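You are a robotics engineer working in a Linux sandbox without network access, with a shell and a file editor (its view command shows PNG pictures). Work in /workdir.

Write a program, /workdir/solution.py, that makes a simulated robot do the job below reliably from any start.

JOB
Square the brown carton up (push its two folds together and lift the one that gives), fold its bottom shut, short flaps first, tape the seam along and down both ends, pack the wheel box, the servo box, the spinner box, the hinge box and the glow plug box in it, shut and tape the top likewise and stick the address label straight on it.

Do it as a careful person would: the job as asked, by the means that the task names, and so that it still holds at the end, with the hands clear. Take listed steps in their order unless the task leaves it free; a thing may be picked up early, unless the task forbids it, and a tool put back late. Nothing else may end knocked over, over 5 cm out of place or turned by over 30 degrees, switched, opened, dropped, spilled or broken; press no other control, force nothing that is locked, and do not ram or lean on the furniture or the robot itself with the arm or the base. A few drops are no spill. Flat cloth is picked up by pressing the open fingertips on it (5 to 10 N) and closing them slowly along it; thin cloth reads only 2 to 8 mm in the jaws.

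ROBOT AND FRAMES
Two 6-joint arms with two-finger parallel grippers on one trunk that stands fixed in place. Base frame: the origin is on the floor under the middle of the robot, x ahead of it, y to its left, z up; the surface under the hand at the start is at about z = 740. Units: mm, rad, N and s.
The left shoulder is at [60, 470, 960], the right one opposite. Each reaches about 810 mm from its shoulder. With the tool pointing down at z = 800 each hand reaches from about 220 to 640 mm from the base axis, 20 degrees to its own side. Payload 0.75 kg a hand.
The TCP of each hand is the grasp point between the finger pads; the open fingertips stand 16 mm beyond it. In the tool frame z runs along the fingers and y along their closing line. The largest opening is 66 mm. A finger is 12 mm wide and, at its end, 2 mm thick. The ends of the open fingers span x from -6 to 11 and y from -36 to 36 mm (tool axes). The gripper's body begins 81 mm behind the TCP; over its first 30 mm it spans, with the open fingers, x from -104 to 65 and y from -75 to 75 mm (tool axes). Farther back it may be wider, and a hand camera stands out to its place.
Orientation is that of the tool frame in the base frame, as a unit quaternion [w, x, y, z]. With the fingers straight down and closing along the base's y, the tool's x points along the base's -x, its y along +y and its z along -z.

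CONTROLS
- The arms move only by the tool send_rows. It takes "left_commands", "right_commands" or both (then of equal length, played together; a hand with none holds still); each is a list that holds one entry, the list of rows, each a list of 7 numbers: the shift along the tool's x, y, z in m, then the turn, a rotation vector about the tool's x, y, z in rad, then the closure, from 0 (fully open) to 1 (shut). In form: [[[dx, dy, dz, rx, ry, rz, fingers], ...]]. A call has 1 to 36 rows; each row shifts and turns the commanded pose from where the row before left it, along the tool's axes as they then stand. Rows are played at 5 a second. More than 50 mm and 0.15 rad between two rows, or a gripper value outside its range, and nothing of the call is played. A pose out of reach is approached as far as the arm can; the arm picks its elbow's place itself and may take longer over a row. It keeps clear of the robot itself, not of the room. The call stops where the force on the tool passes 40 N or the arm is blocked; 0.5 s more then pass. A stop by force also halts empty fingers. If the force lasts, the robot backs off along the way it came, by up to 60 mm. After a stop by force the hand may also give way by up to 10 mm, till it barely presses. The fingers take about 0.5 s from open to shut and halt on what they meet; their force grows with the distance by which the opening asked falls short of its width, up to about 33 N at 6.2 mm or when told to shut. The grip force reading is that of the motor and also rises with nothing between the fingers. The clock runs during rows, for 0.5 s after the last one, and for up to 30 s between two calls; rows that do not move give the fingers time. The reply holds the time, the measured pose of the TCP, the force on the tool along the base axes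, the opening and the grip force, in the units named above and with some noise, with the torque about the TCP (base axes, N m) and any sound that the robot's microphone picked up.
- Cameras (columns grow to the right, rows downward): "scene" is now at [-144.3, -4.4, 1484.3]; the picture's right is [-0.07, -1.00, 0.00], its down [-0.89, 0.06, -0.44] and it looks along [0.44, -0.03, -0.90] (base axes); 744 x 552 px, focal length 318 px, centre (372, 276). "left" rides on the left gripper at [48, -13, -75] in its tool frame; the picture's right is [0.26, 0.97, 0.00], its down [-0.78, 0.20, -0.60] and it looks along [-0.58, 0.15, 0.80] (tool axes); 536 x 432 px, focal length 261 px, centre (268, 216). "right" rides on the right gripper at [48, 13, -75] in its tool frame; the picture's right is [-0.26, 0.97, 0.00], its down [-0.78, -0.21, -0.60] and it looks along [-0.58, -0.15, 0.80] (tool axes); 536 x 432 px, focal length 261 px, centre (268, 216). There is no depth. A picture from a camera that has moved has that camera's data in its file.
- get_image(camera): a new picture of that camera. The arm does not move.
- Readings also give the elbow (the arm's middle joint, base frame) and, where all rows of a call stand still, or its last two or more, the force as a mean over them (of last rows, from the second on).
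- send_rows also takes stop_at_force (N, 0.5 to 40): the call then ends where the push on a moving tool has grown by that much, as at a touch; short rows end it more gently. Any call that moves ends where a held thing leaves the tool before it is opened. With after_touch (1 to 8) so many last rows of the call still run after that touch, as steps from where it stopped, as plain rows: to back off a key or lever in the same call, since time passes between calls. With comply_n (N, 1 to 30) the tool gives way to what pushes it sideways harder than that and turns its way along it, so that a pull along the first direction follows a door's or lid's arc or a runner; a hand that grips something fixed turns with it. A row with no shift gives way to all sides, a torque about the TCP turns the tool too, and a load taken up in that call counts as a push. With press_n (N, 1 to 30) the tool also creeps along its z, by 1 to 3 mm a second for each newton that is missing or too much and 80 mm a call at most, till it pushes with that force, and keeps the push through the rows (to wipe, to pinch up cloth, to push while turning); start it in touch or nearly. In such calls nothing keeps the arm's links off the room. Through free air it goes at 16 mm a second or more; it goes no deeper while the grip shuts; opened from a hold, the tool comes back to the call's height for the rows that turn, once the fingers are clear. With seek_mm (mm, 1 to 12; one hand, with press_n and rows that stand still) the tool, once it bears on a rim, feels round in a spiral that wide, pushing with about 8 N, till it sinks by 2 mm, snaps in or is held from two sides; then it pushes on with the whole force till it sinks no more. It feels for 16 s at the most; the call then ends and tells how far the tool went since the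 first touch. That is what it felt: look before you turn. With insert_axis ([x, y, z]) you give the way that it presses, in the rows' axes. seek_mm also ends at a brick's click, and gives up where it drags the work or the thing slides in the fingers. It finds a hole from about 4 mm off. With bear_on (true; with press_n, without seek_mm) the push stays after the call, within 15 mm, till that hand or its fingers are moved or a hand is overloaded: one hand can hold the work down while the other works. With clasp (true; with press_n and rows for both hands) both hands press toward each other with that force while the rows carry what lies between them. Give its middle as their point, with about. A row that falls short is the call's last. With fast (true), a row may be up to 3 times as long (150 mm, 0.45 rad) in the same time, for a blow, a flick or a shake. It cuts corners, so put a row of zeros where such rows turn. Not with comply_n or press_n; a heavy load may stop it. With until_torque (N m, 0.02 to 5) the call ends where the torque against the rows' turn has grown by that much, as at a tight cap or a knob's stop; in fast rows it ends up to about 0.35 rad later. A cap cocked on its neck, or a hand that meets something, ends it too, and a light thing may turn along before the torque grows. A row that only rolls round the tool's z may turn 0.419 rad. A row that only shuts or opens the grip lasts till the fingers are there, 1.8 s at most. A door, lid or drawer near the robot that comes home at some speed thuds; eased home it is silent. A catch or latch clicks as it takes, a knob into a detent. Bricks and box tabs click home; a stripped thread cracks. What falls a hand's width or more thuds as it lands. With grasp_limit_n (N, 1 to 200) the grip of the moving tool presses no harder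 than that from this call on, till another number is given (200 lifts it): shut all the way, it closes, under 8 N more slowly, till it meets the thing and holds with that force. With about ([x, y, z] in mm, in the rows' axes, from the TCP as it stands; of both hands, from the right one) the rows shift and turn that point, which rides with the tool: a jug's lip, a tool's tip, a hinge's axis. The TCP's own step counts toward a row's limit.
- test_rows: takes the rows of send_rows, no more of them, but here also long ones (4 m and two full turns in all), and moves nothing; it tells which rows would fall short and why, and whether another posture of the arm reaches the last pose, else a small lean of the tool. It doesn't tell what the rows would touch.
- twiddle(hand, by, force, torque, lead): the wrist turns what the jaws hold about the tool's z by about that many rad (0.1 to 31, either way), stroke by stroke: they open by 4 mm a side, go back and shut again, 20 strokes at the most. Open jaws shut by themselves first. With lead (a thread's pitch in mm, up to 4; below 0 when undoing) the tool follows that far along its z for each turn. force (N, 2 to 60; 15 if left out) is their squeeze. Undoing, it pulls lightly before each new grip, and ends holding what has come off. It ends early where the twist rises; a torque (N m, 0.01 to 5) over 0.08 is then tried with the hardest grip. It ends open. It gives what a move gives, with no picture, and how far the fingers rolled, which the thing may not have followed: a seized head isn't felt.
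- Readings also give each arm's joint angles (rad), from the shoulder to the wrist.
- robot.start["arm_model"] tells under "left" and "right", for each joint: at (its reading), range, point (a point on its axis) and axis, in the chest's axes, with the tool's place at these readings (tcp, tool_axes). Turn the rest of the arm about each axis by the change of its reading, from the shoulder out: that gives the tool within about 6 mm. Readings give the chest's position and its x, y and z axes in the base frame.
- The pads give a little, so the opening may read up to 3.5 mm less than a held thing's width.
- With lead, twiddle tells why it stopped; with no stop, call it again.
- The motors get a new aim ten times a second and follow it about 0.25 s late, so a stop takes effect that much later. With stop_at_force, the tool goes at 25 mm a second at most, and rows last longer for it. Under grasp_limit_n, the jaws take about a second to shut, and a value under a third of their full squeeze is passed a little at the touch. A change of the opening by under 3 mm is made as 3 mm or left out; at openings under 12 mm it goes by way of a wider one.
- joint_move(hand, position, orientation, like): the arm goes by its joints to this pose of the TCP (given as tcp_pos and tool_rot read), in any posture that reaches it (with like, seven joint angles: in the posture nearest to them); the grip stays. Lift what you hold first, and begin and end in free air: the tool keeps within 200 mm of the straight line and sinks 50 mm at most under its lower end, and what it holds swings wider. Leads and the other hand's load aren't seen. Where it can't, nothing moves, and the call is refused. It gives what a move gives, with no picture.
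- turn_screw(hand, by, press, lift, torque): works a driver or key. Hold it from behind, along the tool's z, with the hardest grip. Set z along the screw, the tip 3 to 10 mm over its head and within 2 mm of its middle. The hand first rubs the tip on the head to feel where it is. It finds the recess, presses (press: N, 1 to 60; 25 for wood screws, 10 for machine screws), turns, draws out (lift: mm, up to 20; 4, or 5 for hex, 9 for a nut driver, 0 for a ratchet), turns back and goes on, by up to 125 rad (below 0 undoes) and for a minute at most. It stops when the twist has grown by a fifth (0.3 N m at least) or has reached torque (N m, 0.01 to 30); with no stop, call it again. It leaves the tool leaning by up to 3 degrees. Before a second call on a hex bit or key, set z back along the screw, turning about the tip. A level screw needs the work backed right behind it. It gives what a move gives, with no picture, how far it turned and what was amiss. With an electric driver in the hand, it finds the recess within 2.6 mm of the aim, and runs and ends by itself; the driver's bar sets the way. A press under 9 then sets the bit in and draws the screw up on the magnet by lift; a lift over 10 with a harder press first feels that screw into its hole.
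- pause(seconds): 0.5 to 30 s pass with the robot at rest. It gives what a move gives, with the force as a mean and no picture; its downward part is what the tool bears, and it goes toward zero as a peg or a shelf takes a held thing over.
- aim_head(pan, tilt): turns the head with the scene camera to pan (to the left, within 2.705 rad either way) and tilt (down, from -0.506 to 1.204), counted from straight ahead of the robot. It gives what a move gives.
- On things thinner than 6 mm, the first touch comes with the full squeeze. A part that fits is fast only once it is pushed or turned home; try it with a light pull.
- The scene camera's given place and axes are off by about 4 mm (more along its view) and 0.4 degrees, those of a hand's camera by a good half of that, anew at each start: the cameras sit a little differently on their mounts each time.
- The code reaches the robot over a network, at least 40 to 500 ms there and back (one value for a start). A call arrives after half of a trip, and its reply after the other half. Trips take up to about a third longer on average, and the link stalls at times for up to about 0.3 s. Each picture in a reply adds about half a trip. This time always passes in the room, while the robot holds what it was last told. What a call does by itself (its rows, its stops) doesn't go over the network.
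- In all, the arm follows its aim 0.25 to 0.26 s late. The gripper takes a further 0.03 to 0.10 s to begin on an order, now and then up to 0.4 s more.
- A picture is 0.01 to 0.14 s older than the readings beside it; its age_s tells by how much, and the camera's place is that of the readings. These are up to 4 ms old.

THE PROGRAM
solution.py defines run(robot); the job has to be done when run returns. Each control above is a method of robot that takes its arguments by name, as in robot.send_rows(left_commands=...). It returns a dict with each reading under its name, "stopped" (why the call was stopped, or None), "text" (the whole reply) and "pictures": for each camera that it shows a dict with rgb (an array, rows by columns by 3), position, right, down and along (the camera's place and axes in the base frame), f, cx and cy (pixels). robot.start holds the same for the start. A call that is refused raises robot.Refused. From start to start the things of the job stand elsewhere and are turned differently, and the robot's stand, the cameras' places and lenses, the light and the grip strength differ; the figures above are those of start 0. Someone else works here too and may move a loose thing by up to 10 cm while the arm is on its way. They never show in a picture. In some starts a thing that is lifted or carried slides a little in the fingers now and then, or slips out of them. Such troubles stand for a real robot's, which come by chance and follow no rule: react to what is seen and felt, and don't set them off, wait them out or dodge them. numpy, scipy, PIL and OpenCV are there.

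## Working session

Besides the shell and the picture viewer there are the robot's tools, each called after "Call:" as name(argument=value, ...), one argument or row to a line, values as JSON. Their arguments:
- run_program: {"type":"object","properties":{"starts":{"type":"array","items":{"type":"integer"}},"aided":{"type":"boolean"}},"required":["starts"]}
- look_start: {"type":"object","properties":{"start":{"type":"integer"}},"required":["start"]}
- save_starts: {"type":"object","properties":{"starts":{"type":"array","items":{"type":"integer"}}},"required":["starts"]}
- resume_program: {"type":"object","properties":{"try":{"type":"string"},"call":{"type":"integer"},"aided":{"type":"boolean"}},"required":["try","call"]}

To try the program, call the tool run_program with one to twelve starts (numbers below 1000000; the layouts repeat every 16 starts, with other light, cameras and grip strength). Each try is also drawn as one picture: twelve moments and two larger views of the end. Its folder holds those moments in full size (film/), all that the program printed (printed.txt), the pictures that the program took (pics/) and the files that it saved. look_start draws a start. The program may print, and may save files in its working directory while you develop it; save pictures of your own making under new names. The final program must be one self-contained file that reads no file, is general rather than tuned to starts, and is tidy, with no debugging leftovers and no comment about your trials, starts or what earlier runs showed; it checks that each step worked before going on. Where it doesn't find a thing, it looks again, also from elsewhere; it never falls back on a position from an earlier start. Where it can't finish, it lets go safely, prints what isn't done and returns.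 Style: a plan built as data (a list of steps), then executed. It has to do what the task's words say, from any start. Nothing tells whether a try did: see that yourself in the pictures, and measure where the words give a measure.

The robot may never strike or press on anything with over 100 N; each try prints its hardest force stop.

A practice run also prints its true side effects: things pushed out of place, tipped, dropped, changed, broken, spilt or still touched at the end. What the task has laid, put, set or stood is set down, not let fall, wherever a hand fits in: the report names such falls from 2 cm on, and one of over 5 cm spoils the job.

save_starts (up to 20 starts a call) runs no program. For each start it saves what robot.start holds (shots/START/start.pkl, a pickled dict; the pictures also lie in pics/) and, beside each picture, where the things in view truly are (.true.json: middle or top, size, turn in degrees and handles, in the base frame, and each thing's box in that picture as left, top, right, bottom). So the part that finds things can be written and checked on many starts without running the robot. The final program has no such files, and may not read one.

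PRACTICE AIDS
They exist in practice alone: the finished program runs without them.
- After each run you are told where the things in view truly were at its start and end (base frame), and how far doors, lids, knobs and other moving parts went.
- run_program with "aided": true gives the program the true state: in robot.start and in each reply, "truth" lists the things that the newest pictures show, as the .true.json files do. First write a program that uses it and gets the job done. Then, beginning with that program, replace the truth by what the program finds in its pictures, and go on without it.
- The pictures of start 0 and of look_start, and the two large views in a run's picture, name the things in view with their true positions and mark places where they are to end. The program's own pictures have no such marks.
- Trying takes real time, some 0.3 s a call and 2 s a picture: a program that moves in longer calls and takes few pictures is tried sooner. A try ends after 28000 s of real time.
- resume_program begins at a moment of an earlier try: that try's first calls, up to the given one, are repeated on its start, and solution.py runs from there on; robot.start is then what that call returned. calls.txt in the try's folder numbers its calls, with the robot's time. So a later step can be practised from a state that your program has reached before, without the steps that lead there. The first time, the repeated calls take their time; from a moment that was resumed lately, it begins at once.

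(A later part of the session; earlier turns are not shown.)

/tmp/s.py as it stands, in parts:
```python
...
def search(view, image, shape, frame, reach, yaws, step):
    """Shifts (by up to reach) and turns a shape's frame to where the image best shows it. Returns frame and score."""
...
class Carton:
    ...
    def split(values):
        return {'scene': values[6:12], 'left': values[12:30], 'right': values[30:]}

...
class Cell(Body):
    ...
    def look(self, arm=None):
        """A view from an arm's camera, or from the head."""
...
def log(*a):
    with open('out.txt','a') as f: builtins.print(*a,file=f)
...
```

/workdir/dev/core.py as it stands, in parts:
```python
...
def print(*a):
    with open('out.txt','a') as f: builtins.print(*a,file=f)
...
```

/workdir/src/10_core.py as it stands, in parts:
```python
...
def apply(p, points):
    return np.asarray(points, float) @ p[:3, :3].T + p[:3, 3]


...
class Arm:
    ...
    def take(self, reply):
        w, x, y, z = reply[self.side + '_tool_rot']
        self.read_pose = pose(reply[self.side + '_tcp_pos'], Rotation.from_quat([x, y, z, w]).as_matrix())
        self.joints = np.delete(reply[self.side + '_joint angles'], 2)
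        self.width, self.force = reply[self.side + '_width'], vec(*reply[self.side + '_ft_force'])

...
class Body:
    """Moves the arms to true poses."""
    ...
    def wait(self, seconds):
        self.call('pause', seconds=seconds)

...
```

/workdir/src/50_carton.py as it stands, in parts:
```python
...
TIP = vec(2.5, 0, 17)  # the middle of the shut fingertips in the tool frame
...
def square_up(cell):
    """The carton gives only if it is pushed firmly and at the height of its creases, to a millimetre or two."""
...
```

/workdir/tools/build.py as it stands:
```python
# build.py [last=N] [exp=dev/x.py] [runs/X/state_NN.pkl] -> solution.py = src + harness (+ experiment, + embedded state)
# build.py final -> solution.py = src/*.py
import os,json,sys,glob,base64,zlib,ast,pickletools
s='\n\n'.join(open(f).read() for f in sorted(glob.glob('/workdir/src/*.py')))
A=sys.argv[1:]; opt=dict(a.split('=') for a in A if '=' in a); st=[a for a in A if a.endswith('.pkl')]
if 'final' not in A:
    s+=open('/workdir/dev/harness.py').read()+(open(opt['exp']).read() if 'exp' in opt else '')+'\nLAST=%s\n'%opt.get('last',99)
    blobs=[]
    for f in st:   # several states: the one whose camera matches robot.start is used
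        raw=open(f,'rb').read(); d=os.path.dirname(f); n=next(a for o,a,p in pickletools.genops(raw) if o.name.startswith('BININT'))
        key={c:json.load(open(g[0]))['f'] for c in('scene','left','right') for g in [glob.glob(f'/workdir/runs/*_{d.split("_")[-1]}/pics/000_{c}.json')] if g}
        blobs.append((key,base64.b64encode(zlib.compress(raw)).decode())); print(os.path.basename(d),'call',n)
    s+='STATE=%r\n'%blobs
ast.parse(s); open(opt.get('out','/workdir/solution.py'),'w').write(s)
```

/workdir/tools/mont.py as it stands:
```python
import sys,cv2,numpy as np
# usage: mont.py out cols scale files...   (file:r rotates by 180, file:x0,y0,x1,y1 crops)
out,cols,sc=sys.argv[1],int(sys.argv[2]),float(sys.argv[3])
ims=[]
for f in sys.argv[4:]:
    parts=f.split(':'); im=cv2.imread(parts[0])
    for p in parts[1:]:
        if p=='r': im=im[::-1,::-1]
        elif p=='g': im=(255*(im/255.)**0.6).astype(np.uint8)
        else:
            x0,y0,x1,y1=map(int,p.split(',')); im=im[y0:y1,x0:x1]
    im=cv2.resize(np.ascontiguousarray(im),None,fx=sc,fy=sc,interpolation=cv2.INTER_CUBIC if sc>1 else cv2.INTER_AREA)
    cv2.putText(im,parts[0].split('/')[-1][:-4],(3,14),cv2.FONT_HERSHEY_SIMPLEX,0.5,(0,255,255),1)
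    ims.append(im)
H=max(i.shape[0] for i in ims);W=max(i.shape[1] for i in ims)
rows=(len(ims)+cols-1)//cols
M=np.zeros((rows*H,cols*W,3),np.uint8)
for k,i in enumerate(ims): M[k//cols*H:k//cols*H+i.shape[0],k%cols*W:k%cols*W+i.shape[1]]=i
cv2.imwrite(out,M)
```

View /workdir/v/a.png

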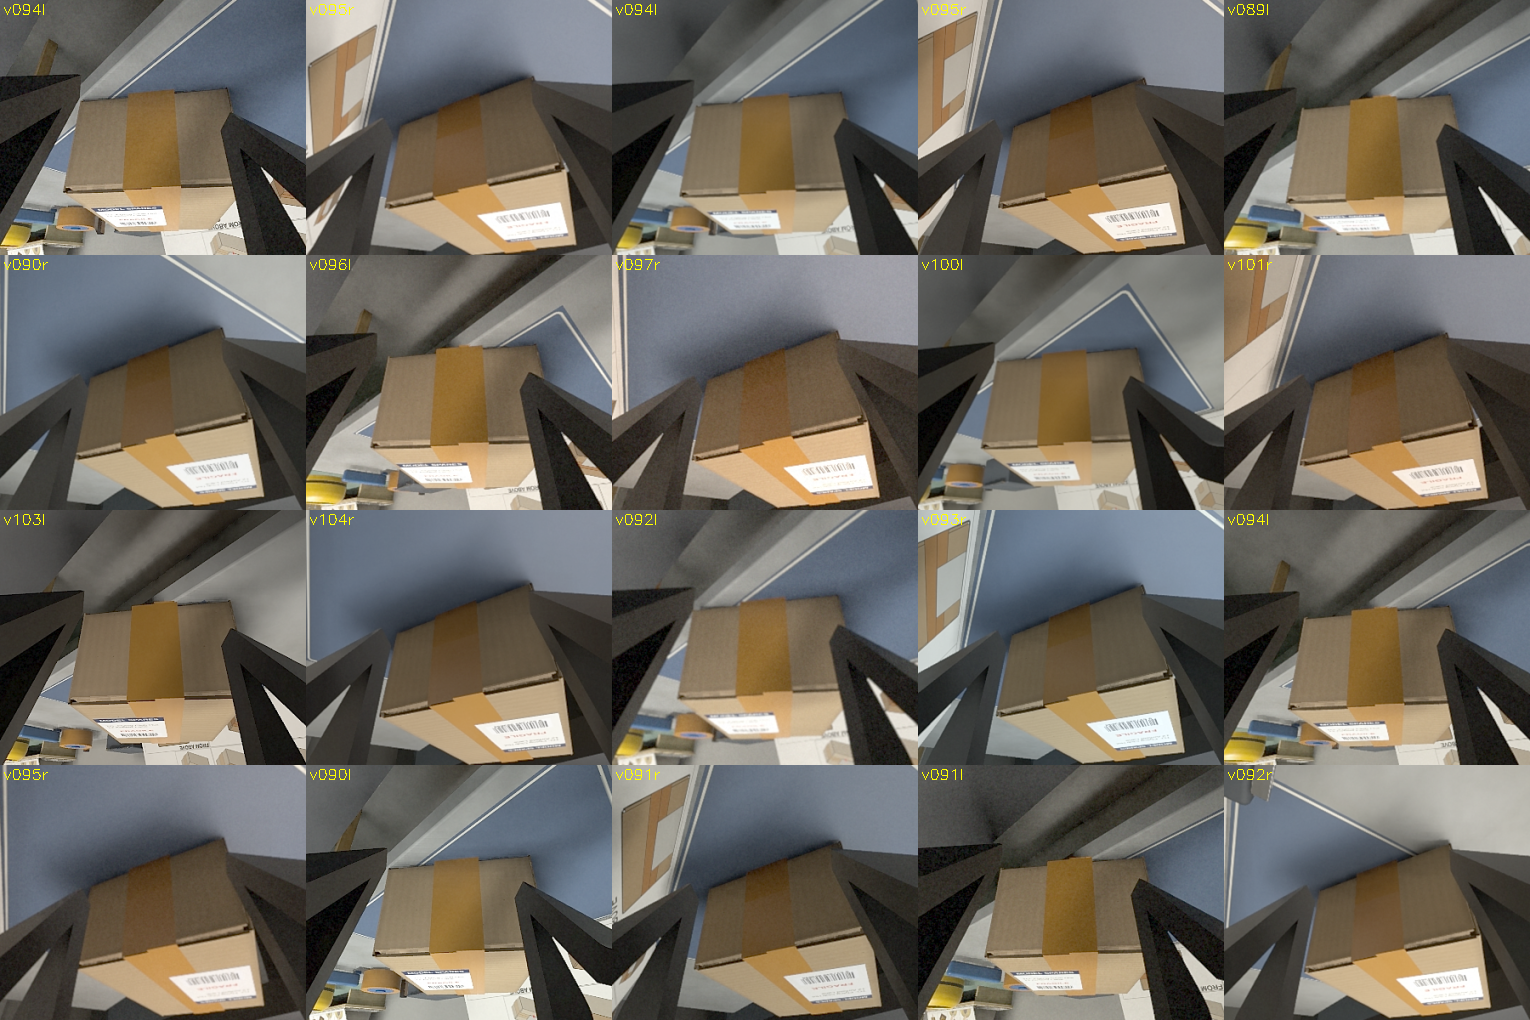

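```bash
cd /workdir
cp -r src /tmp/src_1445; for f in $(grep -l "left the tool\|slipped out" runs/*/out.txt); do awk -v f=$f '/^==/{s=$0} /TEXT.*left the tool/||/TROUBLE.*slipped out/{print substr(f,6,14), substr(s,1,50), substr($0,1,70)}' $f; done | sed 's/  */ /g' | tail -50; grep -l "== 7" runs/09*/out.txt runs/1*/out.txt | wc -l
```

```text
042_start2/out TEXT 105 ['stopped in row 6 (right hand): the held thing left the t
064_start1/out == 2 make room for the carton (call 34, 47s, cpu 9 TEXT 43 ['stopped in row 8 (left hand): the held thing left the t
064_start1/out == 22 put the tape gun back after the top (call 33 TEXT 335 ['stopped in row 34 (right hand): the held thing left th
070_start27/ou == 2 make room for the carton (call 34, 38s, cpu 6 TEXT 52 ['stopped in row 3 (left hand): the held thing left the t
070_start27/ou == 8 tape the bottom (call 124, 244s, cpu 20) TEXT 166 ['heard: thud, thud', 'stopped in row 16 (right hand): t
074_start32/ou == 2 make room for the carton (call 34, 42s, cpu 7 TEXT 62 ['stopped in row 3 (left hand): the held thing left the t
074_start38/ou == 16 pack the hinge box (call 213, 469s, cpu 32) TEXT 222 ['stopped in row 7 (left hand): the held thing left the 
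088_start49/ou == 7 take the tape gun for the bottom (call 80, 17 TEXT 91 ['stopped in row 10 (right hand): the held thing left the
093_start68/ou == 22 tape the top (call 319, 669s, cpu 67) TEXT 332 ['stopped in row 7 (left hand): the held thing left the 
096_start84/ou == 7 take the tape gun for the bottom (call 115, 2 TEXT 122 ['stopped in row 6 (right hand): the held thing left the
096_start95/ou == 21 take the tape gun for the top (call 278, 720 TEXT 289 ['stopped in row 18 (right hand): the held thing left th
102_start84/ou == variant 50 19 30 116 TEXT 125 ['stopped in row 6 (right hand): the held thing left the
104_start102/o == 7 take the tape gun for the bottom (call 122, 2 TEXT 133 ['stopped in row 10 (right hand): the held thing left th
112_start136/o == 9 put the tape gun back after the bottom (call TEXT 159 ['heard: thud', 'stopped in row 24 (right hand): the hel
112_start140/o == 7 take the tape gun for the bottom (call 107, 2 TEXT 117 ['stopped in row 10 (right hand): the held thing left th
115_start140/o == 7 take the tape gun for the bottom (call 107, 0 TEXT 118 ['stopped in row 1 (right hand): the held thing left the
117_start148/o == 7 take the tape gun for the bottom (call 113, 2 TEXT 122 ['stopped in row 9 (right hand): the held thing left the
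119_start158/o == 23 put the tape gun back after the top (call 33 TEXT 334 ['heard: thud, thud', 'stopped in row 31 (right hand): t
119_start160/o == 2 make room for the carton (call 34, 47s, cpu 7 TEXT 52 ['stopped in row 3 (left hand): the held thing left the t
119_start166/o == 15 pack the spinner box (call 232, 516s, cpu 33 TEXT 240 ['stopped in row 6 (left hand): the held thing left the 
70
```

```bash
cd /workdir; for r in 064_start1 070_start27 088_start49 096_start84 096_start95 104_start102 112_start136 112_start140 117_start148; do echo "#### $r"; grep -B2 -A9 "TEXT.*right hand): the held" runs/$r/out.txt | grep -v "TROUBLE a move" | sed 's/  */ /g' | cut -c1-170 | head -12; grep "GAVE UP\|^END" runs/$r/out.txt; done
```

```text
#### 064_start1
== 22 put the tape gun back after the top (call 333, 813s, cpu 51)
 m 334 815s r[ 516 -227 1152] e[-3.2 2.5 -2.6] 0.8 F[-8 -3 -7] w21.9
 TEXT 335 ['stopped in row 34 (right hand): the held thing left the tool; the commanded pose is now the measured one']
 m 335 823s r[ 428 -574 764] e[ 23.6 -13.4 195.6] 51.0 F[-4 1 -2] w0.0
 m 336 831s l[ 330 420 1080] e[-2.5 -0.8 -0.5] 0.2 F[0 0 1] w0.0 r[ 516 -227 1152] e[-3.2 2.4 7.1] 1.2 F[-8 -2 -5] w0.0
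 look v094s 339 btf=90 bw=92 ftf=90 ltf=90 rtf=90 rw=87 ton[437.0, -36.0, 792.0] -49.0 90 ide[379.0, -87.0, 748.0] -49.0 None
 CHECK FAILED put the tape gun back after the top
 m 340 834s r[ 516 -227 1152] e[-0.6 -0.7 -0.4] 0.3 F[1 1 3] w0.0
 m 342 846s r[ 428 -574 764] e[17.8 -1.3 27.2] 4.6 F[-6 8 35] w0.0
 m 343 848s r[ 428 -574 764] e[17.5 -0.4 26.2] 4.9 F[-1 6 30] w39.6
 m 344 849s r[ 423 -575 824] e[ 1.3 -2.9 0.9] 0.5 F[ 6 -3 -4] w39.9
END 372 918s
#### 070_start27
GAVE UP tape the bottom the carton is not to be seen
 m 165 337s r[ 519 -224 1150] e[-6. 9.5 9. ] 3.3 F[-2 4 1] w22.3
 TEXT 166 ['heard: thud, thud', 'stopped in row 16 (right hand): the held thing left the tool; the commanded pose is now the measured one']
 m 166 341s r[ 403 -548 770] e[ 63. 115.5 378.5] 140.8 F[ 0 -1 0] w0.0
GAVE UP tape the bottom the carton is not to be seen
#### 088_start49
 m 89 194s r[ 421 -569 764] e[ 1.8 -1. -1.1] 0.7 F[-3 1 5] w49.7 g0
 m 90 196s r[ 421 -569 764] e[ 3.2 -1.3 -0.8] 0.7 F[-5 1 3] w22.0 g23
 TEXT 91 ['stopped in row 10 (right hand): the held thing left the tool; the commanded pose is now the measured one']
 m 91 199s r[ 539 -197 1152] e[-116.6 -386. -305.5] 145.7 F[1 0 1] w0.0 g18
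 m 94 203s l[ 327 422 1082] e[-0.1 -0. 0.4] 0.2 F[3 0 2] w20.2 g0 r[ 423 -583 846] e[0.3 0.2 0.1] 0.1 F[-1 2 -1] w20.2 g0
 m 95 204s l[ 327 422 1142] e[ 0.6 0.7 -0.1] 0.5 F[-5 1 -5] w20.2 g0
 m 96 207s r[ 411 -588 1020] e[-0.3 -0.7 0.6] 0.4 F[ 0 0 -4] w20.2 g0
 CHECK FAILED take the tape gun for the bottom
 look v035s 97 ton[326.0, -160.0, 866.0] -34.0 90 ide[369.0, -96.0, 911.0] -34.0 None
 way work_with_the_gun r {'tilt': 30, 'roll': 0, 'swivel': 10} cost 12.3 slack 0.40 q5 0.36 q3 1.23 {}
 m 98 209s r[ 366 -621 890] e[ 2.4 -1.2 5.5] 0.6 F[1 0 4] w50.0 g0
GAVE UP tape the top it has not worked
#### 096_start84
 m 120 269s r[ 518 -610 768] e[-0.2 -0.4 -0.8] 0.3 F[-5 2 2] w50.5 g0
 m 121 270s r[ 518 -610 768] e[ 0.6 -0.5 -0.5] 0.4 F[-6 3 4] w22.6 g22
 TEXT 122 ['stopped in row 6 (right hand): the held thing left the tool; the commanded pose is now the measured one']
 m 122 273s r[ 529 -202 1151] e[ -11.8 -423.3 -311.5] 142.2 F[ 4 -2 0] w0.0 g15
 m 125 276s l[ 415 -29 1036] e[ 0. -0.3 -0.3] 0.1 F[ 2 -4 2] w20.1 g0 r[ 517 -624 839] e[ 0.2 -0.8 0.2] 0.1 F[-2 2 -1] w20.1 g0
 m 126 278s l[ 398 4 1140] e[-0.2 -0.5 -3.6] 0.3 F[-6 8 -6] w20.1 g0
 m 127 282s r[ 509 -629 1140] e[ 1. -1.8 -1.4] 0.4 F[-12 5 -9] w20.1 g0
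 CHECK FAILED take the tape gun for the bottom
 look v038s 128 bbf=53 btf=1 bw=90 fbf=53 lbf=92 ltf=0 lw=89 rbf=92 ton[325.0, -159.0, 866.0] -37.0 90
 way work_with_the_gun r {'tilt': 30, 'roll': 0, 'swivel': 10} cost 13.2 slack 0.30 q5 0.32 q3 0.97 {}
 m 129 285s r[ 464 -635 890] e[ 0.9 -0.2 1.6] 0.6 F[ 6 -3 -2] w50.0 g0
GAVE UP make sure of the bottom tape's hidden end no way is found for the work with the gun
#### 096_start95
 m 287 740s r[ 456 -444 769] e[2.7 0.8 1.2] 0.6 F[-4 0 3] w49.6 g0
 m 288 742s r[ 456 -444 769] e[3.7 0.6 1.5] 0.8 F[-4 0 5] w23.5 g26
 TEXT 289 ['stopped in row 18 (right hand): the held thing left the tool; the commanded pose is now the measured one']
 m 289 747s r[ 530 -204 1152] e[ -49. -303.1 -164.5] 166.3 F[-4 0 -1] w0.0 g21
 m 292 751s l[ 326 420 1078] e[0.1 0.4 0.2] 0.2 F[2 0 0] w20.1 g0 r[ 482 -506 988] e[ 0.1 -0.1 0.1] 0.2 F[-5 -1 -2] w20.1 g0
 m 293 753s l[ 326 420 1140] e[ 1.1 -0.5 0. ] 0.3 F[-5 0 -6] w20.1 g0
 m 294 754s r[ 495 -494 1045] e[ 0.4 0.6 -1.6] 0.2 F[-10 0 -5] w20.1 g0
 CHECK FAILED take the tape gun for the top
 look v074s 295 btf=52 rtf=92 rw=89 ton[421.0, -35.0, 792.0] -37.0 90
 m 296 760s l[ 330 420 1080] e[0.6 0.7 1.8] 0.6 F[ 5 -1 2] w20.1 g0 r[ 330 -420 1080] e[ 1.3 -0.5 2.5] 0.4 F[6 1 4] w20.1 g0
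 look v075s 297 btf=52 bw=90 ftf=53 ltf=90 rtf=92 rw=89 ton[421.0, -35.0, 792.0] -37.0 90
GAVE UP take the tape gun for the top the tape gun is not to be seen
#### 104_start102
 m 131 284s r[ 504 -664 772] e[ 1.9 -1.8 3.4] 0.5 F[-6 3 3] w49.7 g0
 m 132 286s r[ 504 -664 772] e[ 3.5 -2.7 4.1] 1.3 F[-4 2 4] w22.0 g33
 TEXT 133 ['stopped in row 10 (right hand): the held thing left the tool; the commanded pose is now the measured one']
 m 133 289s r[ 537 -196 1141] e[ -22.4 -481.3 -263. ] 129.1 F[ 4 -1 0] w0.0 g26
 m 136 292s l[ 328 420 1084] e[0.2 0.2 0.4] 0.2 F[-1 1 -3] w20.2 g0 r[ 516 -677 878] e[-0.3 -0.2 0.1] 0.1 F[-7 2 -2] w20.2 g0
 m 137 294s l[ 327 420 1144] e[-0.2 -1.1 0.4] 0.7 F[-4 1 -4] w20.2 g0
 m 138 296s r[ 514 -680 1020] e[ 0.3 -0.7 -4.9] 0.4 F[-9 5 -5] w20.2 g0
 CHECK FAILED take the tape gun for the bottom
 look v037s 139 ton[325.0, -142.0, 866.0] -37.0 90
 way work_with_the_gun r {'tilt': 37, 'roll': 5, 'swivel': 10} cost 13.5 slack 0.28 q5 0.39 q3 1.15 {}
 m 140 299s r[ 414 -714 894] e[ 2.2 1.4 -2. ] 0.6 F[ 6 -5 -1] w50.0 g0
END 395 888s
#### 112_start136
 gun (array([ 1.8, -4.8, 0.5]), array([-0. , 0.6, 0. ]))
 m 158 334s r[ 536 -214 1144] e[-0.5 -0.7 1.5] 0.5 F[ -8 -3 -10] w21.7 g32
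 TEXT 159 ['heard: thud', 'stopped in row 24 (right hand): the held thing left the tool; the commanded pose is now the measured one']
 m 159 340s r[ 463 -523 769] e[ 23.4 -24.5 308. ] 91.4 F[-4 1 -4] w0.0 g25
 m 162 343s l[ 326 421 1083] e[-0.1 0.1 0.4] 0.1 F[2 0 0] w20.0 g0 r[ 487 -548 1078] e[ 0.2 0.2 -0.1] 0.1 F[-4 -1 -3] w20.0 g0
 m 163 345s l[ 326 421 1143] e[ 0.7 -0.5 1.3] 0.3 F[-5 1 -6] w20.0 g0
 m 164 346s r[ 490 -532 1140] e[ 1.1 0.8 -0.8] 0.2 F[-10 0 -7] w20.0 g0
 look v045s 165 ton[338.0, -164.0, 866.0] -35.0 90 ide[383.0, -101.0, 911.0] -35.0 None
 m 166 350s l[ 330 420 1080] e[-0.8 -1.4 3.3] 0.7 F[5 0 4] w20.0 g0 r[ 330 -420 1080] e[ 0.8 -1.1 3.6] 0.6 F[6 0 4] w20.0 g0
 look v046s 167 bbf=90 fbf=90 ftf=1 lbf=92 lw=88 rtf=0 ton[338.0, -164.0, 866.0] -35.0 90 ide[383.0, -101.0, 911.0] -35.0 None
 m 168 351s r[ 406 -471 956] e[0.9 1.3 0.6] 0.3 F[-7 0 -1] w66.0 g0
GAVE UP put the tape gun back after the bottom the tape gun is not to be seen
GAVE UP take the tape gun for the top the tape gun is not to be seen
#### 112_start140
 m 115 248s r[ 512 -536 770] e[3.3 0.7 3.7] 0.8 F[-4 1 4] w49.8 g0
 m 116 249s r[ 512 -536 770] e[4.3 0.7 4.2] 1.1 F[-6 1 4] w22.4 g33
 TEXT 117 ['stopped in row 10 (right hand): the held thing left the tool; the commanded pose is now the measured one']
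 m 117 253s r[ 581 -201 1143] e[ -66.9 -385.6 -280. ] 144.7 F[ 2 -1 1] w0.0 g20
 m 120 256s l[ 328 422 1082] e[-0.2 0.1 -0. ] 0.0 F[1 0 0] w20.1 g0 r[ 514 -587 863] e[ 0.2 -0.2 0. ] 0.1 F[-2 1 -1] w20.1 g0
 m 121 258s l[ 327 422 1142] e[-0.7 0.3 1.2] 0.2 F[-4 1 -6] w20.1 g0
 m 122 262s r[ 501 -596 1140] e[-0.3 -2.3 -2.1] 0.5 F[-8 4 -5] w20.1 g0
 CHECK FAILED take the tape gun for the bottom
 look v039s 123 ton[379.0, -154.0, 866.0] -36.0 90
 way work_with_the_gun r {'tilt': 37, 'roll': 5, 'swivel': 10} cost 13.0 slack 0.37 q5 0.37 q3 0.89 {}
 m 124 264s r[ 455 -607 894] e[ 2.7 -1.8 -0.7] 0.5 F[ 7 -3 -2] w50.2 g0
END 378 884s
#### 117_start148
 m 120 265s r[ 523 -611 769] e[ 3.4 -0.9 3.1] 0.5 F[-5 2 2] w49.8 g0
 m 121 267s r[ 523 -611 769] e[ 4.2 -1.4 3. ] 1.2 F[-6 2 4] w22.1 g33
 TEXT 122 ['stopped in row 9 (right hand): the held thing left the tool; the commanded pose is now the measured one']
 m 122 270s r[ 540 -191 1141] e[ -10.4 -436.8 -275.4] 142.7 F[ 1 -1 0] w0.0 g26
 m 125 273s l[ 425 -16 1037] e[-0.2 0.9 -0.7] 0.3 F[-1 2 -2] w20.1 g0 r[ 530 -628 865] e[-0.7 -0.2 0.3] 0.2 F[-3 0 0] w20.1 g0
 m 126 275s l[ 408 18 1140] e[ 1.7 0.2 -3.2] 0.6 F[-6 8 -5] w20.1 g0
 m 127 277s r[ 522 -632 1020] e[ 0.1 0.1 -0.9] 0.2 F[ 0 1 -5] w20.1 g0
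 CHECK FAILED take the tape gun for the bottom
 look v039s 128 
 way work_with_the_gun r {'tilt': 37, 'roll': 0, 'swivel': 10} cost 12.0 slack 0.32 q5 0.40 q3 1.11 {}
 m 129 280s r[ 457 -660 892] e[-1.6 0.5 -0.4] 0.2 F[ 6 -4 -2] w50.2 g0
END 386 858s
```

```bash
cd /workdir; ls runs/070_start27/*.png | tail -2; python3 tools/mont.py v/a.png 3 1.5 runs/096_start95/v075s.png:380,170,720,420 runs/112_start136/v046s.png:380,170,720,420 runs/064_start1/v094s.png:380,170,720,420 runs/119_start158/v086s.png:380,170,720,420 runs/070_start27/film/11*.png:380,170,720,420 runs/117_start148/v039s.png:380,170,720,420
```

```text
runs/070_start27/v053s.png
runs/070_start27/v054s.png[ WARN:0@0.050] global loadsave.cpp:275 findDecoder imread_('runs/070_start27/film/11*.png'): can't open/read file: check file path/integrity
Traceback (most recent call last):
  File "/workdir/tools/mont.py", line 11, in <module>
    x0,y0,x1,y1=map(int,p.split(',')); im=im[y0:y1,x0:x1]
                                          ~~^^^^^^^^^^^^^
TypeError: 'NoneType' object is not subscriptable
```

View /workdir/v/a.png

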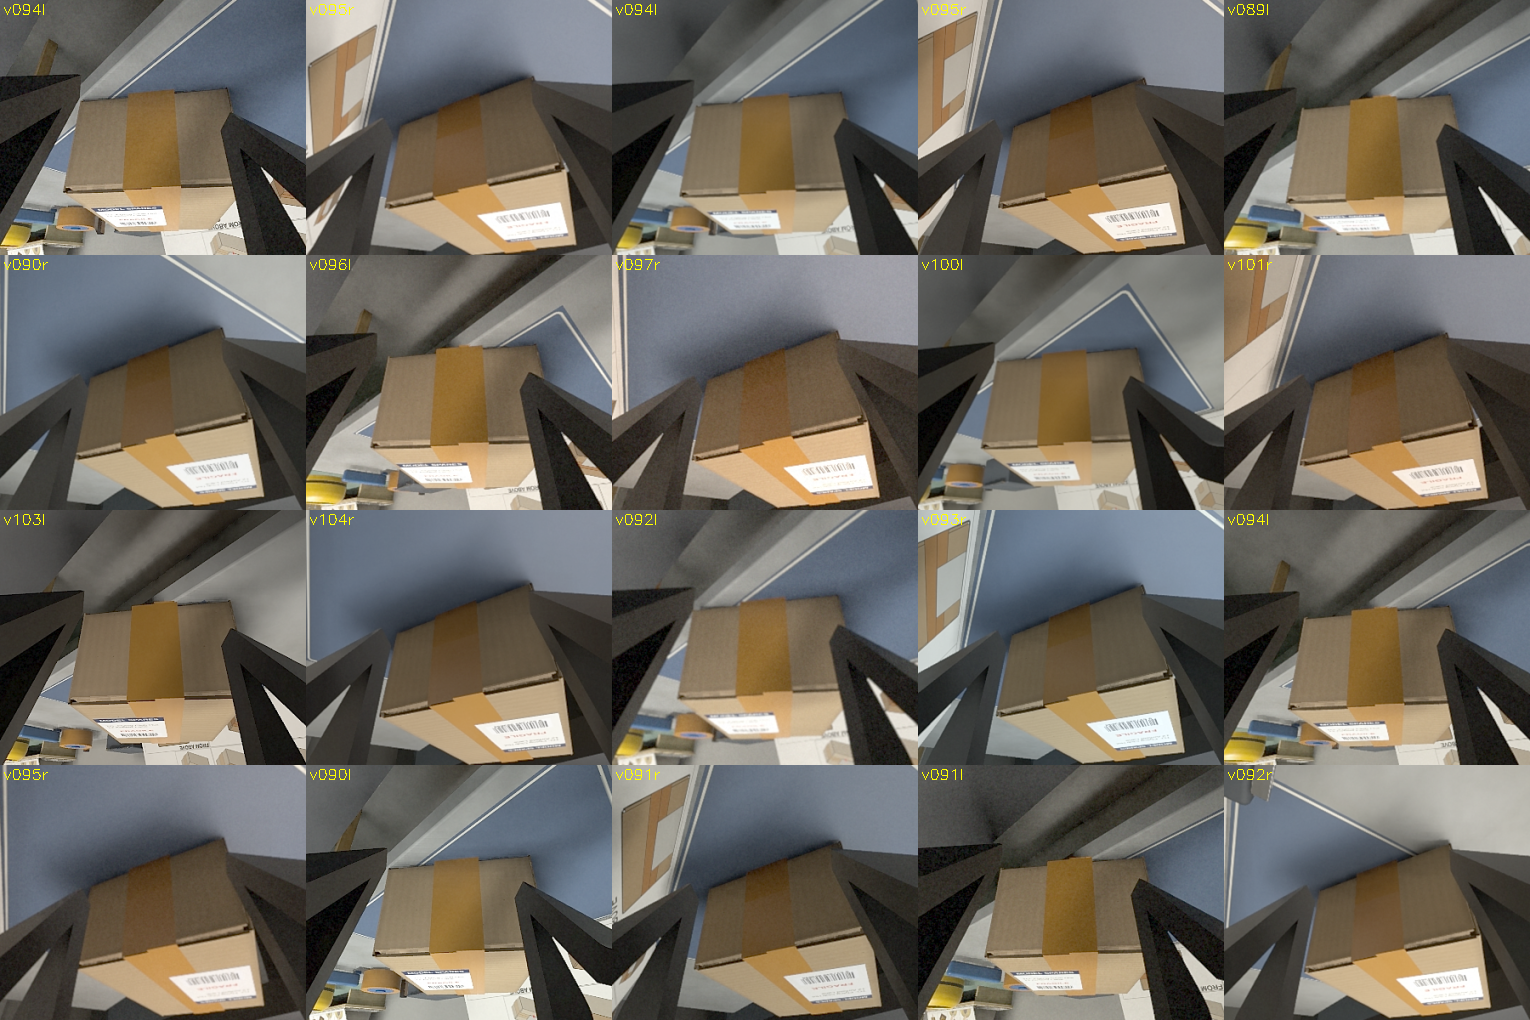

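```bash
cd /workdir; python3 tools/mont.py v/b.png 3 1.5 runs/096_start95/v075s.png:380,170,720,420 runs/112_start136/v046s.png:380,170,720,420 runs/064_start1/v094s.png:380,170,720,420 runs/119_start158/v086s.png:380,170,720,420 $(ls runs/070_start27/film/11*.png):380,170,720,420 runs/117_start148/v039s.png:380,170,720,420
```

```text
(no output)
```

View /workdir/v/b.png

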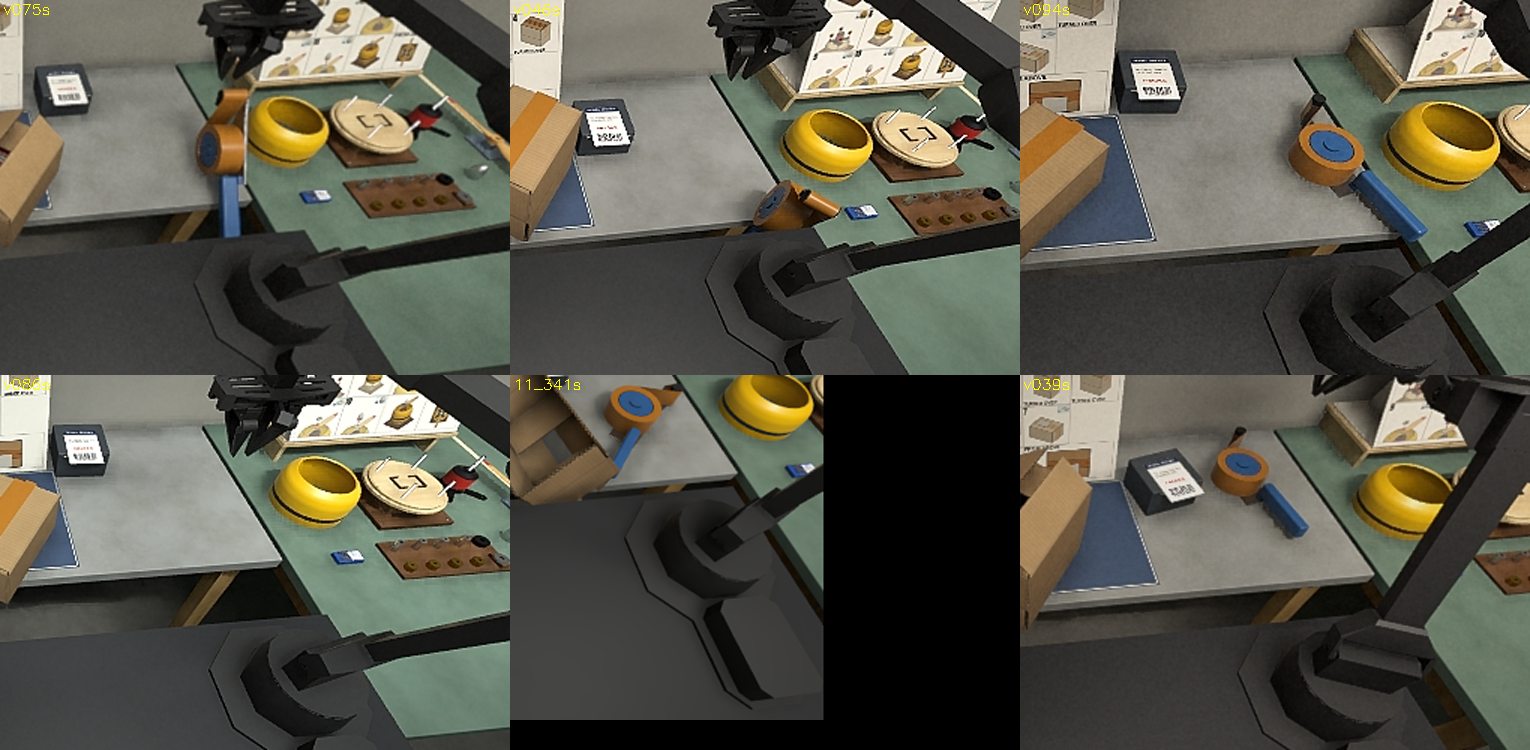

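```bash
cd /workdir; for f in runs/{093,096,104,112,117,119}_*/out.txt; do awk -v f=$f '/^==/{s=$2} /TROUBLE|CHECK FAILED|GAVE UP/{print substr(f,6,12), s, substr($0,1,75)}' $f; done | sed 's/  */ /g' | awk '{r=$1; $1=""; k=$0; if(!(k SUBSEP r in seen)){seen[k,r]=1; a[k]=a[k]" "r}} END{for(k in a) print k, "<-", a[k]}' | sed 's/_start/\//g' | sort -n | grep -v "GAVE UP" | cut -c1-200
```

```text
 0 CHECK FAILED survey the bench <-  093/78/
 0 TROUBLE the cameras do not agree on the mat <-  093/78/
 2 CHECK FAILED make room for the carton <-  093/68/ 093/70/ 093/74/ 104/104 104/96/ 112/134 112/138 119/160
 2 TROUBLE a move was cut short: stopped in row 3 (left hand): the held thin <-  119/160
 2 TROUBLE no way is found for the carrying aside <-  093/70/
 2 TROUBLE the fingers have missed the glow plug box <-  093/68/ 112/138
 2 TROUBLE the fingers have missed the hinge box <-  112/134
 2 TROUBLE the fingers have missed the servo box <-  093/74/ 104/96/
 2 TROUBLE the fingers have missed the wheel box <-  104/104 119/162
 3 CHECK FAILED square the carton up <-  093/77/ 093/78/ 096/85/ 096/88/ 096/90/ 096/94/ 096/95/ 104/103 119/158
 3 TROUBLE a move was cut short: stopped in row 14 (left hand): the force on <-  119/165
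 3 TROUBLE a move was cut short: stopped in row 15 (left hand): the force on <-  096/85/
 3 TROUBLE a move was cut short: stopped in row 17 (left hand): the force on <-  093/78/
 3 TROUBLE a move was cut short: stopped in row 31 (left hand): the force on <-  119/165
 3 TROUBLE a move was cut short: stopped in row 32 (left hand): the force on <-  096/85/
 3 TROUBLE a move was cut short: stopped in row 8 (left hand): the force on <-  096/88/
 3 TROUBLE a move was cut short: stopped in row 8 (right hand): the force on <-  093/77/
 3 TROUBLE the carton does not give <-  096/90/ 096/94/ 096/95/ 119/158
 3 TROUBLE the fingers have missed the spinner box <-  096/90/
 4 CHECK FAILED stand it bottom up <-  096/90/ 096/94/ 104/106 117/144 119/165
 4 TROUBLE no way is found for the carry by the flaps <-  096/94/
 4 TROUBLE the carton is not to be seen <-  117/144
 4 TROUBLE the fingers have missed the flap <-  096/90/
 5 CHECK FAILED fold the short bottom flaps <-  104/106
 6 CHECK FAILED fold the long bottom flaps <-  096/85/
 6 TROUBLE the carton is not to be seen <-  096/92/
 7 CHECK FAILED take the tape gun for the bottom <-  096/84/ 104/102 112/140 117/148
 7 TROUBLE a move was cut short: stopped in row 10 (right hand): the held th <-  104/102 112/140
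 7 TROUBLE a move was cut short: stopped in row 6 (right hand): the held thi <-  096/84/
 7 TROUBLE a move was cut short: stopped in row 9 (right hand): the held thi <-  117/148
 8 CHECK FAILED tape the bottom <-  096/84/ 096/85/
 8 TROUBLE no way is found for the hold beside the seam <-  096/85/
 8 TROUBLE the carton is not to be seen <-  096/85/
 8 TROUBLE the carton keeps turning up elsewhere <-  096/85/
 9 TROUBLE a move was cut short: stopped in row 24 (right hand): the held th <-  112/136
 9 TROUBLE the tape gun is not to be seen <-  112/136
 10 CHECK FAILED make sure of the bottom tape's hidden end <-  096/84/ 117/154
 10 TROUBLE no way is found for the work with the gun <-  096/84/
 13 CHECK FAILED pack the wheel box <-  093/78/ 104/110 112/130 112/139 117/145 117/146 117/159
 13 TROUBLE a move was cut short: left hand out of reach, approached as far a <-  104/110
 13 TROUBLE joint_move was refused: it found no way there; nothing moved <-  112/130 117/146 117/159
 13 TROUBLE something lies where the wheel box was to go <-  104/110
 13 TROUBLE the fingers have missed the wheel box <-  104/110
 13 TROUBLE the left arm cannot reach [675. 255. 883.] <-  093/78/
 13 TROUBLE the left arm cannot reach [678. 256. 763.] <-  093/78/
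 13 TROUBLE the wheel box keeps turning up elsewhere <-  117/145
 13 TROUBLE the wheel box no longer lies under the fingers <-  112/139
 14 CHECK FAILED pack the servo box <-  093/76/ 104/96/ 112/139 119/165
 14 TROUBLE the fingers have missed the servo box <-  093/76/ 104/96/
 14 TROUBLE the servo box no longer lies under the fingers <-  112/139 119/165
 15 CHECK FAILED pack the spinner box <-  104/100 104/108 119/166
 15 TROUBLE a move was cut short: stopped in row 6 (left hand): the held thin <-  119/166
 15 TROUBLE the fingers have missed the spinner box <-  104/100 104/108
 16 CHECK FAILED pack the hinge box <-  093/68/ 119/160
 16 TROUBLE the fingers have missed the hinge box <-  119/160
 16 TROUBLE the left arm cannot reach [639. 251. 762.] <-  093/68/
 17 CHECK FAILED pack the glow plug box <-  104/97/ 119/161
 17 TROUBLE the fingers have missed the glow plug box <-  104/97/
 17 TROUBLE the glow plug box no longer lies under the fingers <-  119/161
 21 CHECK FAILED take the tape gun for the top <-  096/80/ 096/95/ 112/136
 21 TROUBLE a move was cut short: stopped in row 18 (right hand): the held th <-  096/95/
 21 TROUBLE the tape gun is not to be seen <-  096/95/ 112/136
 22 CHECK FAILED tape the top <-  093/68/
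 22 TROUBLE a move was cut short: stopped in row 7 (left hand): the held thin <-  093/68/
 22 TROUBLE the tape gun is not to be seen <-  093/68/
 23 TROUBLE a move was cut short: stopped in row 31 (right hand): the held th <-  119/158
 23 TROUBLE the tape gun is not to be seen <-  119/158
 27 TROUBLE a move was cut short: stopped in row 12 (left hand): the arm was <-  104/96/ 112/128 119/160
```

```bash
cd /workdir; cat > tools/sq3 <<'EOF'
#!/usr/bin/env python3
# squaring: state at the full overbend and after the release
import sys,glob,re
for run in sys.argv[1:]:
  for d in sorted(glob.glob(f'/workdir/runs/{int(run):03d}_start*')):
    t=open(d+'/out.txt').read()
    if '== 3 sq' not in t: continue
    t=t.split('== 3 sq')[1].split('\n== ')[0]; L=t.split('\n'); opt=''
    for i,l in enumerate(L):
        if 'way push_on_the_folds l' in l: opt=re.sub(r"[^-\d,]",'',l.split('{')[1].split('}')[0])
        m=re.search(r' l\[ *(\d+) +(-?\d+) +(9[12]\d)\] e\[([^\]]*)\] (\S+) F\[([^\]]*)\].* r\[[^\]]*\] e\[([^\]]*)\] (\S+) F\[([^\]]*)\]',l)
        if m:
            f=lambda s:' '.join('%3d'%round(float(x)) for x in s.split())
            nxt=' '.join(L[i+1:i+3]); c=re.search(r'corner (\d+)',' '.join(L[i+1:i+8]))
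            print(d.split('/')[-1].replace('_start','/').ljust(8),opt.ljust(11),m[1],'L',f(m[4]),'F',f(m[6]),' R',f(m[7]),'F',f(m[9]),'STOP' if 'stopped' in nxt else '',c and c[1])
EOF
chmod +x tools/sq3; tools/sq3 93 96 104 112 117 119 | awk '{print}' | sort -k10,10n | tail -32
```

```text
104/97   1,0,0       386 L   2   2  -5 F  -1   5  -2  R   2  -2   0 F   1  -2   2  85
093/77   1,0,-18     397 L   4   4  -7 F   1   6  -5  R   3  -2  -1 F   1  -5   3  91
096/85   -1,0,0      443 L   0   0  -4 F  -6   6   2  R   2  -2   3 F   4   2  -2  74
096/85   -1,0,0      443 L   0   1  -7 F  -7   6   1  R   2  -2   1 F   1   0   2  81
112/140  -1,0,0      469 L   1   2  -6 F  -7   6   1  R   1  -3   0 F   0   0   2  85
119/164  1,0,-18     436 L   1   2  -4 F  -7   6   0  R   1  -1  -1 F   0  -1   2  86
093/68   1,0,-18     439 L   1   2  -5 F  -4   7  -1  R   0  -1   0 F   0   0   2  88
093/76   -1,0,0      471 L   2   3  -8 F  -9   7   0  R   0  -3   0 F   1  -1   3  86
096/92   -1,0,0      470 L   1   3  -9 F  -9   7  -1  R   2  -2   2 F  -1  -1   4  85
104/100  1,0,-18     440 L   1   3  -4 F  -6   7   1  R   2  -2  -2 F   0  -1   3  84
117/148  1,0,-18     439 L   2   2  -4 F  -7   7   1  R   1  -2   1 F   0  -2   2  88
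119/156  -1,0,0      468 L   1   3  -5 F  -9   7   2  R   0  -2  -1 F   0   0   2  85
093/74   -1,0,-34    486 L   0   3  -6 F  -8   8   0  R   2  -2   0 F  -1  -2   3  88
096/84   1,0,-18     437 L   3   5  -6 F  -7   8   0  R   2  -3   0 F   1  -2   4  88
104/108  -1,0,0      467 L   1   2  -4 F  -9   8   1  R   0  -2  -1 F  -2  -1   2  81
112/138  -1,0,-34    483 L   1   2  -9 F  -8   8   1  R   1  -3  -1 F   0  -1   3  83
117/149  1,-15,-34   320 L   4   4  -5 F  -2   8  -4  R   3  -3  -1 F   1  -5   2  89
104/106  -1,0,-34    486 L   2   3  -7 F  -9   9   1  R   2  -2   0 F   0  -2   2  84
117/154  -1,0,-34    486 L   0   4  -7 F  -8   9   1  R   3  -2  -1 F   0  -1   3  88
096/90   -1,0,-34    473 L   6   5  -9 F  -6  10   0  R   2  -2   1 F   2  -4   3  87
096/80   -1,0,0      302 L   5   6 -11 F  -1  12  -5  R   3  -4   1 F   2  -8   8  94
104/102  1,-15,-18   362 L   2   4  -9 F  -7  15   2  R   5 -10  -2 F   5 -10   3  93
117/150  1,-15,-18   360 L   2   5  -7 F  -5  16   0  R   7 -12  -3 F   4 -10   3  93
112/128  -1,0,0      300 L  11  10 -13 F   0  18  -2  R   7  -7  -3 F   1 -15   1  105
119/166  -1,-15,-18  365 L   6   8 -10 F  -8  18   1  R   9 -15  -3 F   4 -13   1  93
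112/134  1,-15,-18   361 L   4   8 -12 F  -7  19   2  R   8 -14  -4 F   5 -14   1  93
119/160  -1,0,0      301 L  14  15  -7 F   1  19  -3  R   5  -7  -4 F   1 -16   0  90
096/85   1,-15,-34   322 L  13  14 -13 F  -1  20  -3  R   6  -9  -3 F   0 -17   2 STOP None
096/86   -1,-15,-18  363 L   5   7 -10 F  -9  20   1  R   9 -14  -3 F   6 -13   2  93
117/144  -1,0,0      300 L  12  14 -10 F   0  20  -3  R   5  -8  -3 F   1 -18   2  110
104/96   -1,0,0      301 L  14  12 -10 F   0  22  -2  R   7  -8  -4 F   2 -19   1  79
119/165  1,-15,-34   320 L  15  16 -16 F   0  22  -3  R   6 -10  -4 F   1 -19   2 STOP None
```

```bash
cd /workdir; cat dev/x26.py; cat > dev/x27.py <<'EOF'
def experiment(cell,number):
    _m=Body.move
    def m(self,routes,speed=150,widths=None,dwell=0):
        if len(routes)==2 and all(isinstance(r,list) for r in routes.values()) and len(routes[cell.left])>=7 and cell.robot.n>=72:
            sp=np.broadcast_to(speed,len(routes[cell.left]))
            for i in range(len(sp)):
                _m(self,{a:r[i:i+1] for a,r in routes.items()},sp[i]); cell.look()
        else: _m(self,routes,speed,widths,dwell)
    Body.move=m
    try: square_up(cell)
    except Trouble: pass
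EOF
python3 tools/build.py exp=dev/x27.py runs/119_start165/state_03.pkl
```

```text
PRIED=3.5
TRIES=1
def experiment(cell,number):
    steps(cell,number,11)
119_start165 call 59
```

Call:
resume_program(
  try="119_start165",
  call=59,
  aided=true,
)

```text
start 165: the program ran to its end; ended at 157 s after 13 calls; force stops 0; side effects: none; picture: runs/120_start165/film.png
truly, at the start (base frame, mm): brown carton middle [363.0, -101.0, 742.0], turned -84.0 degrees; wheel box middle [461.0, 102.0, 753.0], turned -90.0 degrees; brown carton inside top [318.0, -105.0, 818.0], turned -84.0 degrees; servo box middle [334.0, 187.0, 755.0], turned 63.0 degrees; spinner box middle [586.0, 213.0, 760.0], turned 110.0 degrees; hinge box middle [451.0, 233.0, 750.0], turned 142.0 degrees; glow plug box middle [338.0, 284.0, 751.0], turned 50.0 degrees; address label middle [497.0, -424.0, 815.0], turned -90.0 degrees; brown carton back wall middle [378.0, -250.0, 751.0], turned to 178.0 degrees (shut 90.0, open 0.0); brown carton back top flap middle [467.0, -240.0, 751.0], turned to 0.0 degrees (shut 90.0, open 0.0); brown carton left wall middle [359.0, -66.0, 748.0], turned to 2.0 degrees (shut 90.0, open 0.0); brown carton back bottom flap middle [290.0, -259.0, 751.0], turned to 0.0 degrees (shut 90.0, open 0.0); brown carton front top flap middle [451.0, -91.0, 742.0], turned to 0.0 degrees (shut 90.0, open 0.0); brown carton left top flap middle [444.0, -57.0, 748.0], turned to 0.0 degrees (shut 90.0, open 0.0); brown carton front bottom flap middle [274.0, -110.0, 742.0], turned to 0.0 degrees (shut 90.0, open 0.0); brown carton left bottom flap middle [275.0, -75.0, 748.0], turned to 0.0 degrees (shut 90.0, open 0.0)
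truly, at the end (base frame, mm): brown carton middle [357.0, -79.0, 742.0], turned -86.0 degrees; wheel box middle [507.0, 329.0, 753.0], turned -66.0 degrees; brown carton inside top [313.0, -82.0, 818.0], turned -86.0 degrees; servo box middle [292.0, 371.0, 755.0], turned 84.0 degrees; spinner box middle [586.0, 213.0, 760.0], turned 110.0 degrees; hinge box middle [451.0, 233.0, 750.0], turned 142.0 degrees; glow plug box middle [338.0, 284.0, 751.0], turned 50.0 degrees; address label middle [497.0, -424.0, 815.0], turned -90.0 degrees; brown carton left wall middle [350.0, 29.0, 819.0], turned to 87.3 degrees (shut 90.0, open 0.0); brown carton left bottom flap middle [266.0, 24.0, 819.0], turned to 0.0 degrees (shut 90.0, open 0.0); brown carton right wall middle [364.0, -194.0, 819.0], turned to 87.3 degrees (shut 90.0, open 0.0); brown carton left top flap middle [435.0, 34.0, 819.0], turned to 0.0 degrees (shut 90.0, open 0.0); brown carton right bottom flap middle [280.0, -200.0, 818.0], turned to -0.0 degrees (shut 90.0, open 0.0); brown carton right top flap middle [449.0, -189.0, 818.0], turned to -0.0 degrees (shut 90.0, open 0.0); brown carton back wall middle [358.0, -86.0, 895.0], turned to 92.7 degrees (shut 90.0, open 0.0); brown carton back bottom flap middle [269.0, -92.0, 895.0], turned to 0.0 degrees (shut 90.0, open 0.0)
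truly, parts that move: brown carton back wall turns from 90 (shut) to 0 (open) degrees: 178 at the start, 45 to 178 on the way, 92.7 at the end; brown carton back top flap turns from 90 (shut) to 0 (open) degrees: 0 at the start, 0 to 0 on the way, 0 at the end; brown carton left wall turns from 90 (shut) to 0 (open) degrees: 2 at the start, 2 to 135 on the way, 87.3 at the end; brown carton back bottom flap turns from 90 (shut) to 0 (open) degrees: 0 at the start, 0 to 0 on the way, 0 at the end; brown carton front top flap turns from 90 (shut) to 0 (open) degrees: 0 at the start, 0 to 0.1 on the way, 0.1 at the end; brown carton left top flap turns from 90 (shut) to 0 (open) degrees: 0 at the start, 0 to 0 on the way, 0 at the end; brown carton front bottom flap turns from 90 (shut) to 0 (open) degrees: 0 at the start, 0 to 0.1 on the way, 0.1 at the end; brown carton left bottom flap turns from 90 (shut) to 0 (open) degrees: 0 at the start, 0 to 0 on the way, 0 at the end
```

```bash
cd /workdir; sed 's/  */ /g' runs/120_start165/out.txt | cut -c1-200
```

```text
 way push_on_the_folds l {'facing': 1, 'skew': -15, 'offset': -34} cost 6.5 slack 0.48 q5 0.51 q3 1.61 {}
 way push_on_the_folds r {'facing': 1, 'skew': -15, 'offset': -34} cost 5.0 slack 0.48 q5 0.73 q3 2.37 {}
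 m 60 108s l[ 552 151 1029] e[-3.1 -0.1 -2. ] 0.6 F[-6 4 0] w0.0 g16
 m 62 115s l[313 21 816] e[1.2 0.3 0.5] 0.2 F[-2 4 1] w0.0 g15 r[ 351 -387 814] e[2.7 1.3 0.9] 0.7 F[2 0 2] w0.0 g22
 look v027s 63 bbf=0 btf=0 bw=178 fbf=0 lbf=0 ltf=0 lw=2 ton[363.0, -101.0, 742.0] -84.0 0 ide[318.0, -105.0, 818.0] -84.0 None
 m 64 119s l[313 21 748] e[ 0.7 -0.9 5.2] 0.5 F[-8 15 14] w0.0 g15 r[ 351 -387 748] e[ 3.2 -0.5 3.6] 0.8 F[-11 -2 19] w0.0 g22
 m 65 121s l[313 21 760] e[-0.2 1.4 -1.6] 0.2 F[-1 2 2] w0.0 g15 r[ 351 -387 768] e[ 3.2 -0.2 0.7] 0.8 F[-4 0 3] w0.0 g22
 m 66 123s l[313 17 754] e[ 0.2 -1.3 -0.6] 0.3 F[-1 3 3] w0.0 g15 r[ 351 -383 760] e[ 3.4 -0.2 -0. ] 0.6 F[-4 0 4] w0.0 g22
 m 67 125s l[314 5 754] e[ 2.2 5.3 -0.8] 0.4 F[-7 22 11] w0.0 g15 r[ 350 -371 760] e[ 5. -8.5 -0.7] 1.5 F[ 6 -12 0] w0.0 g23
 m 68 126s l[314 3 754] e[ 2.8 5.6 -0.8] 0.4 F[-9 23 14] w0.0 g16 r[ 349 -370 761] e[ 5.7 -10.4 0.1] 1.8 F[ 4 -16 -6] w0.0 g22
 m 69 130s l[314 6 762] e[ 1.6 6.2 -8.2] 1.1 F[ 5 -1 -6] w0.0 g15 r[ 345 -329 858] e[ 5.6 -5.8 3.1] 1.8 F[ 0 -7 -1] w0.0 g21
 m 70 136s l[320 -31 921] e[ 3. 3.4 -7.8] 0.9 F[-1 8 -4] w0.0 g15 r[ 332 -213 900] e[ 2.1 -2.9 0.6] 0.6 F[ 1 -4 3] w0.0 g21
 m 72 157s l[307 83 812] e[ 0.8 0.6 -1. ] 0.1 F[ 3 -3 -5] w0.0 g15 r[ 337 -262 928] e[-0.4 0.3 2.2] 0.6 F[ 0 2 -4] w0.0 g22
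```

```bash
cd /workdir; cat > dev/x27.py <<'EOF'
def experiment(cell,number):
    for a in cell.arms: a.take(cell.robot.start)
    for k in range(2):
        cell.look(); T=cell.robot.truth
        for n,t in T.items():
            if 'brown' in n: log(n,t.get('centre'),t.get('now'),t.get('yaw'),t.get('tilt'))
        log([ (apply(a.at,TIP), a.force) for a in cell.arms])
        if k==0: cell.look(cell.left); cell.look(cell.right); cell.wait(16)
EOF
python3 tools/build.py exp=dev/x27.py runs/119_start165/state_03.pkl
```

```text
119_start165 call 59
```

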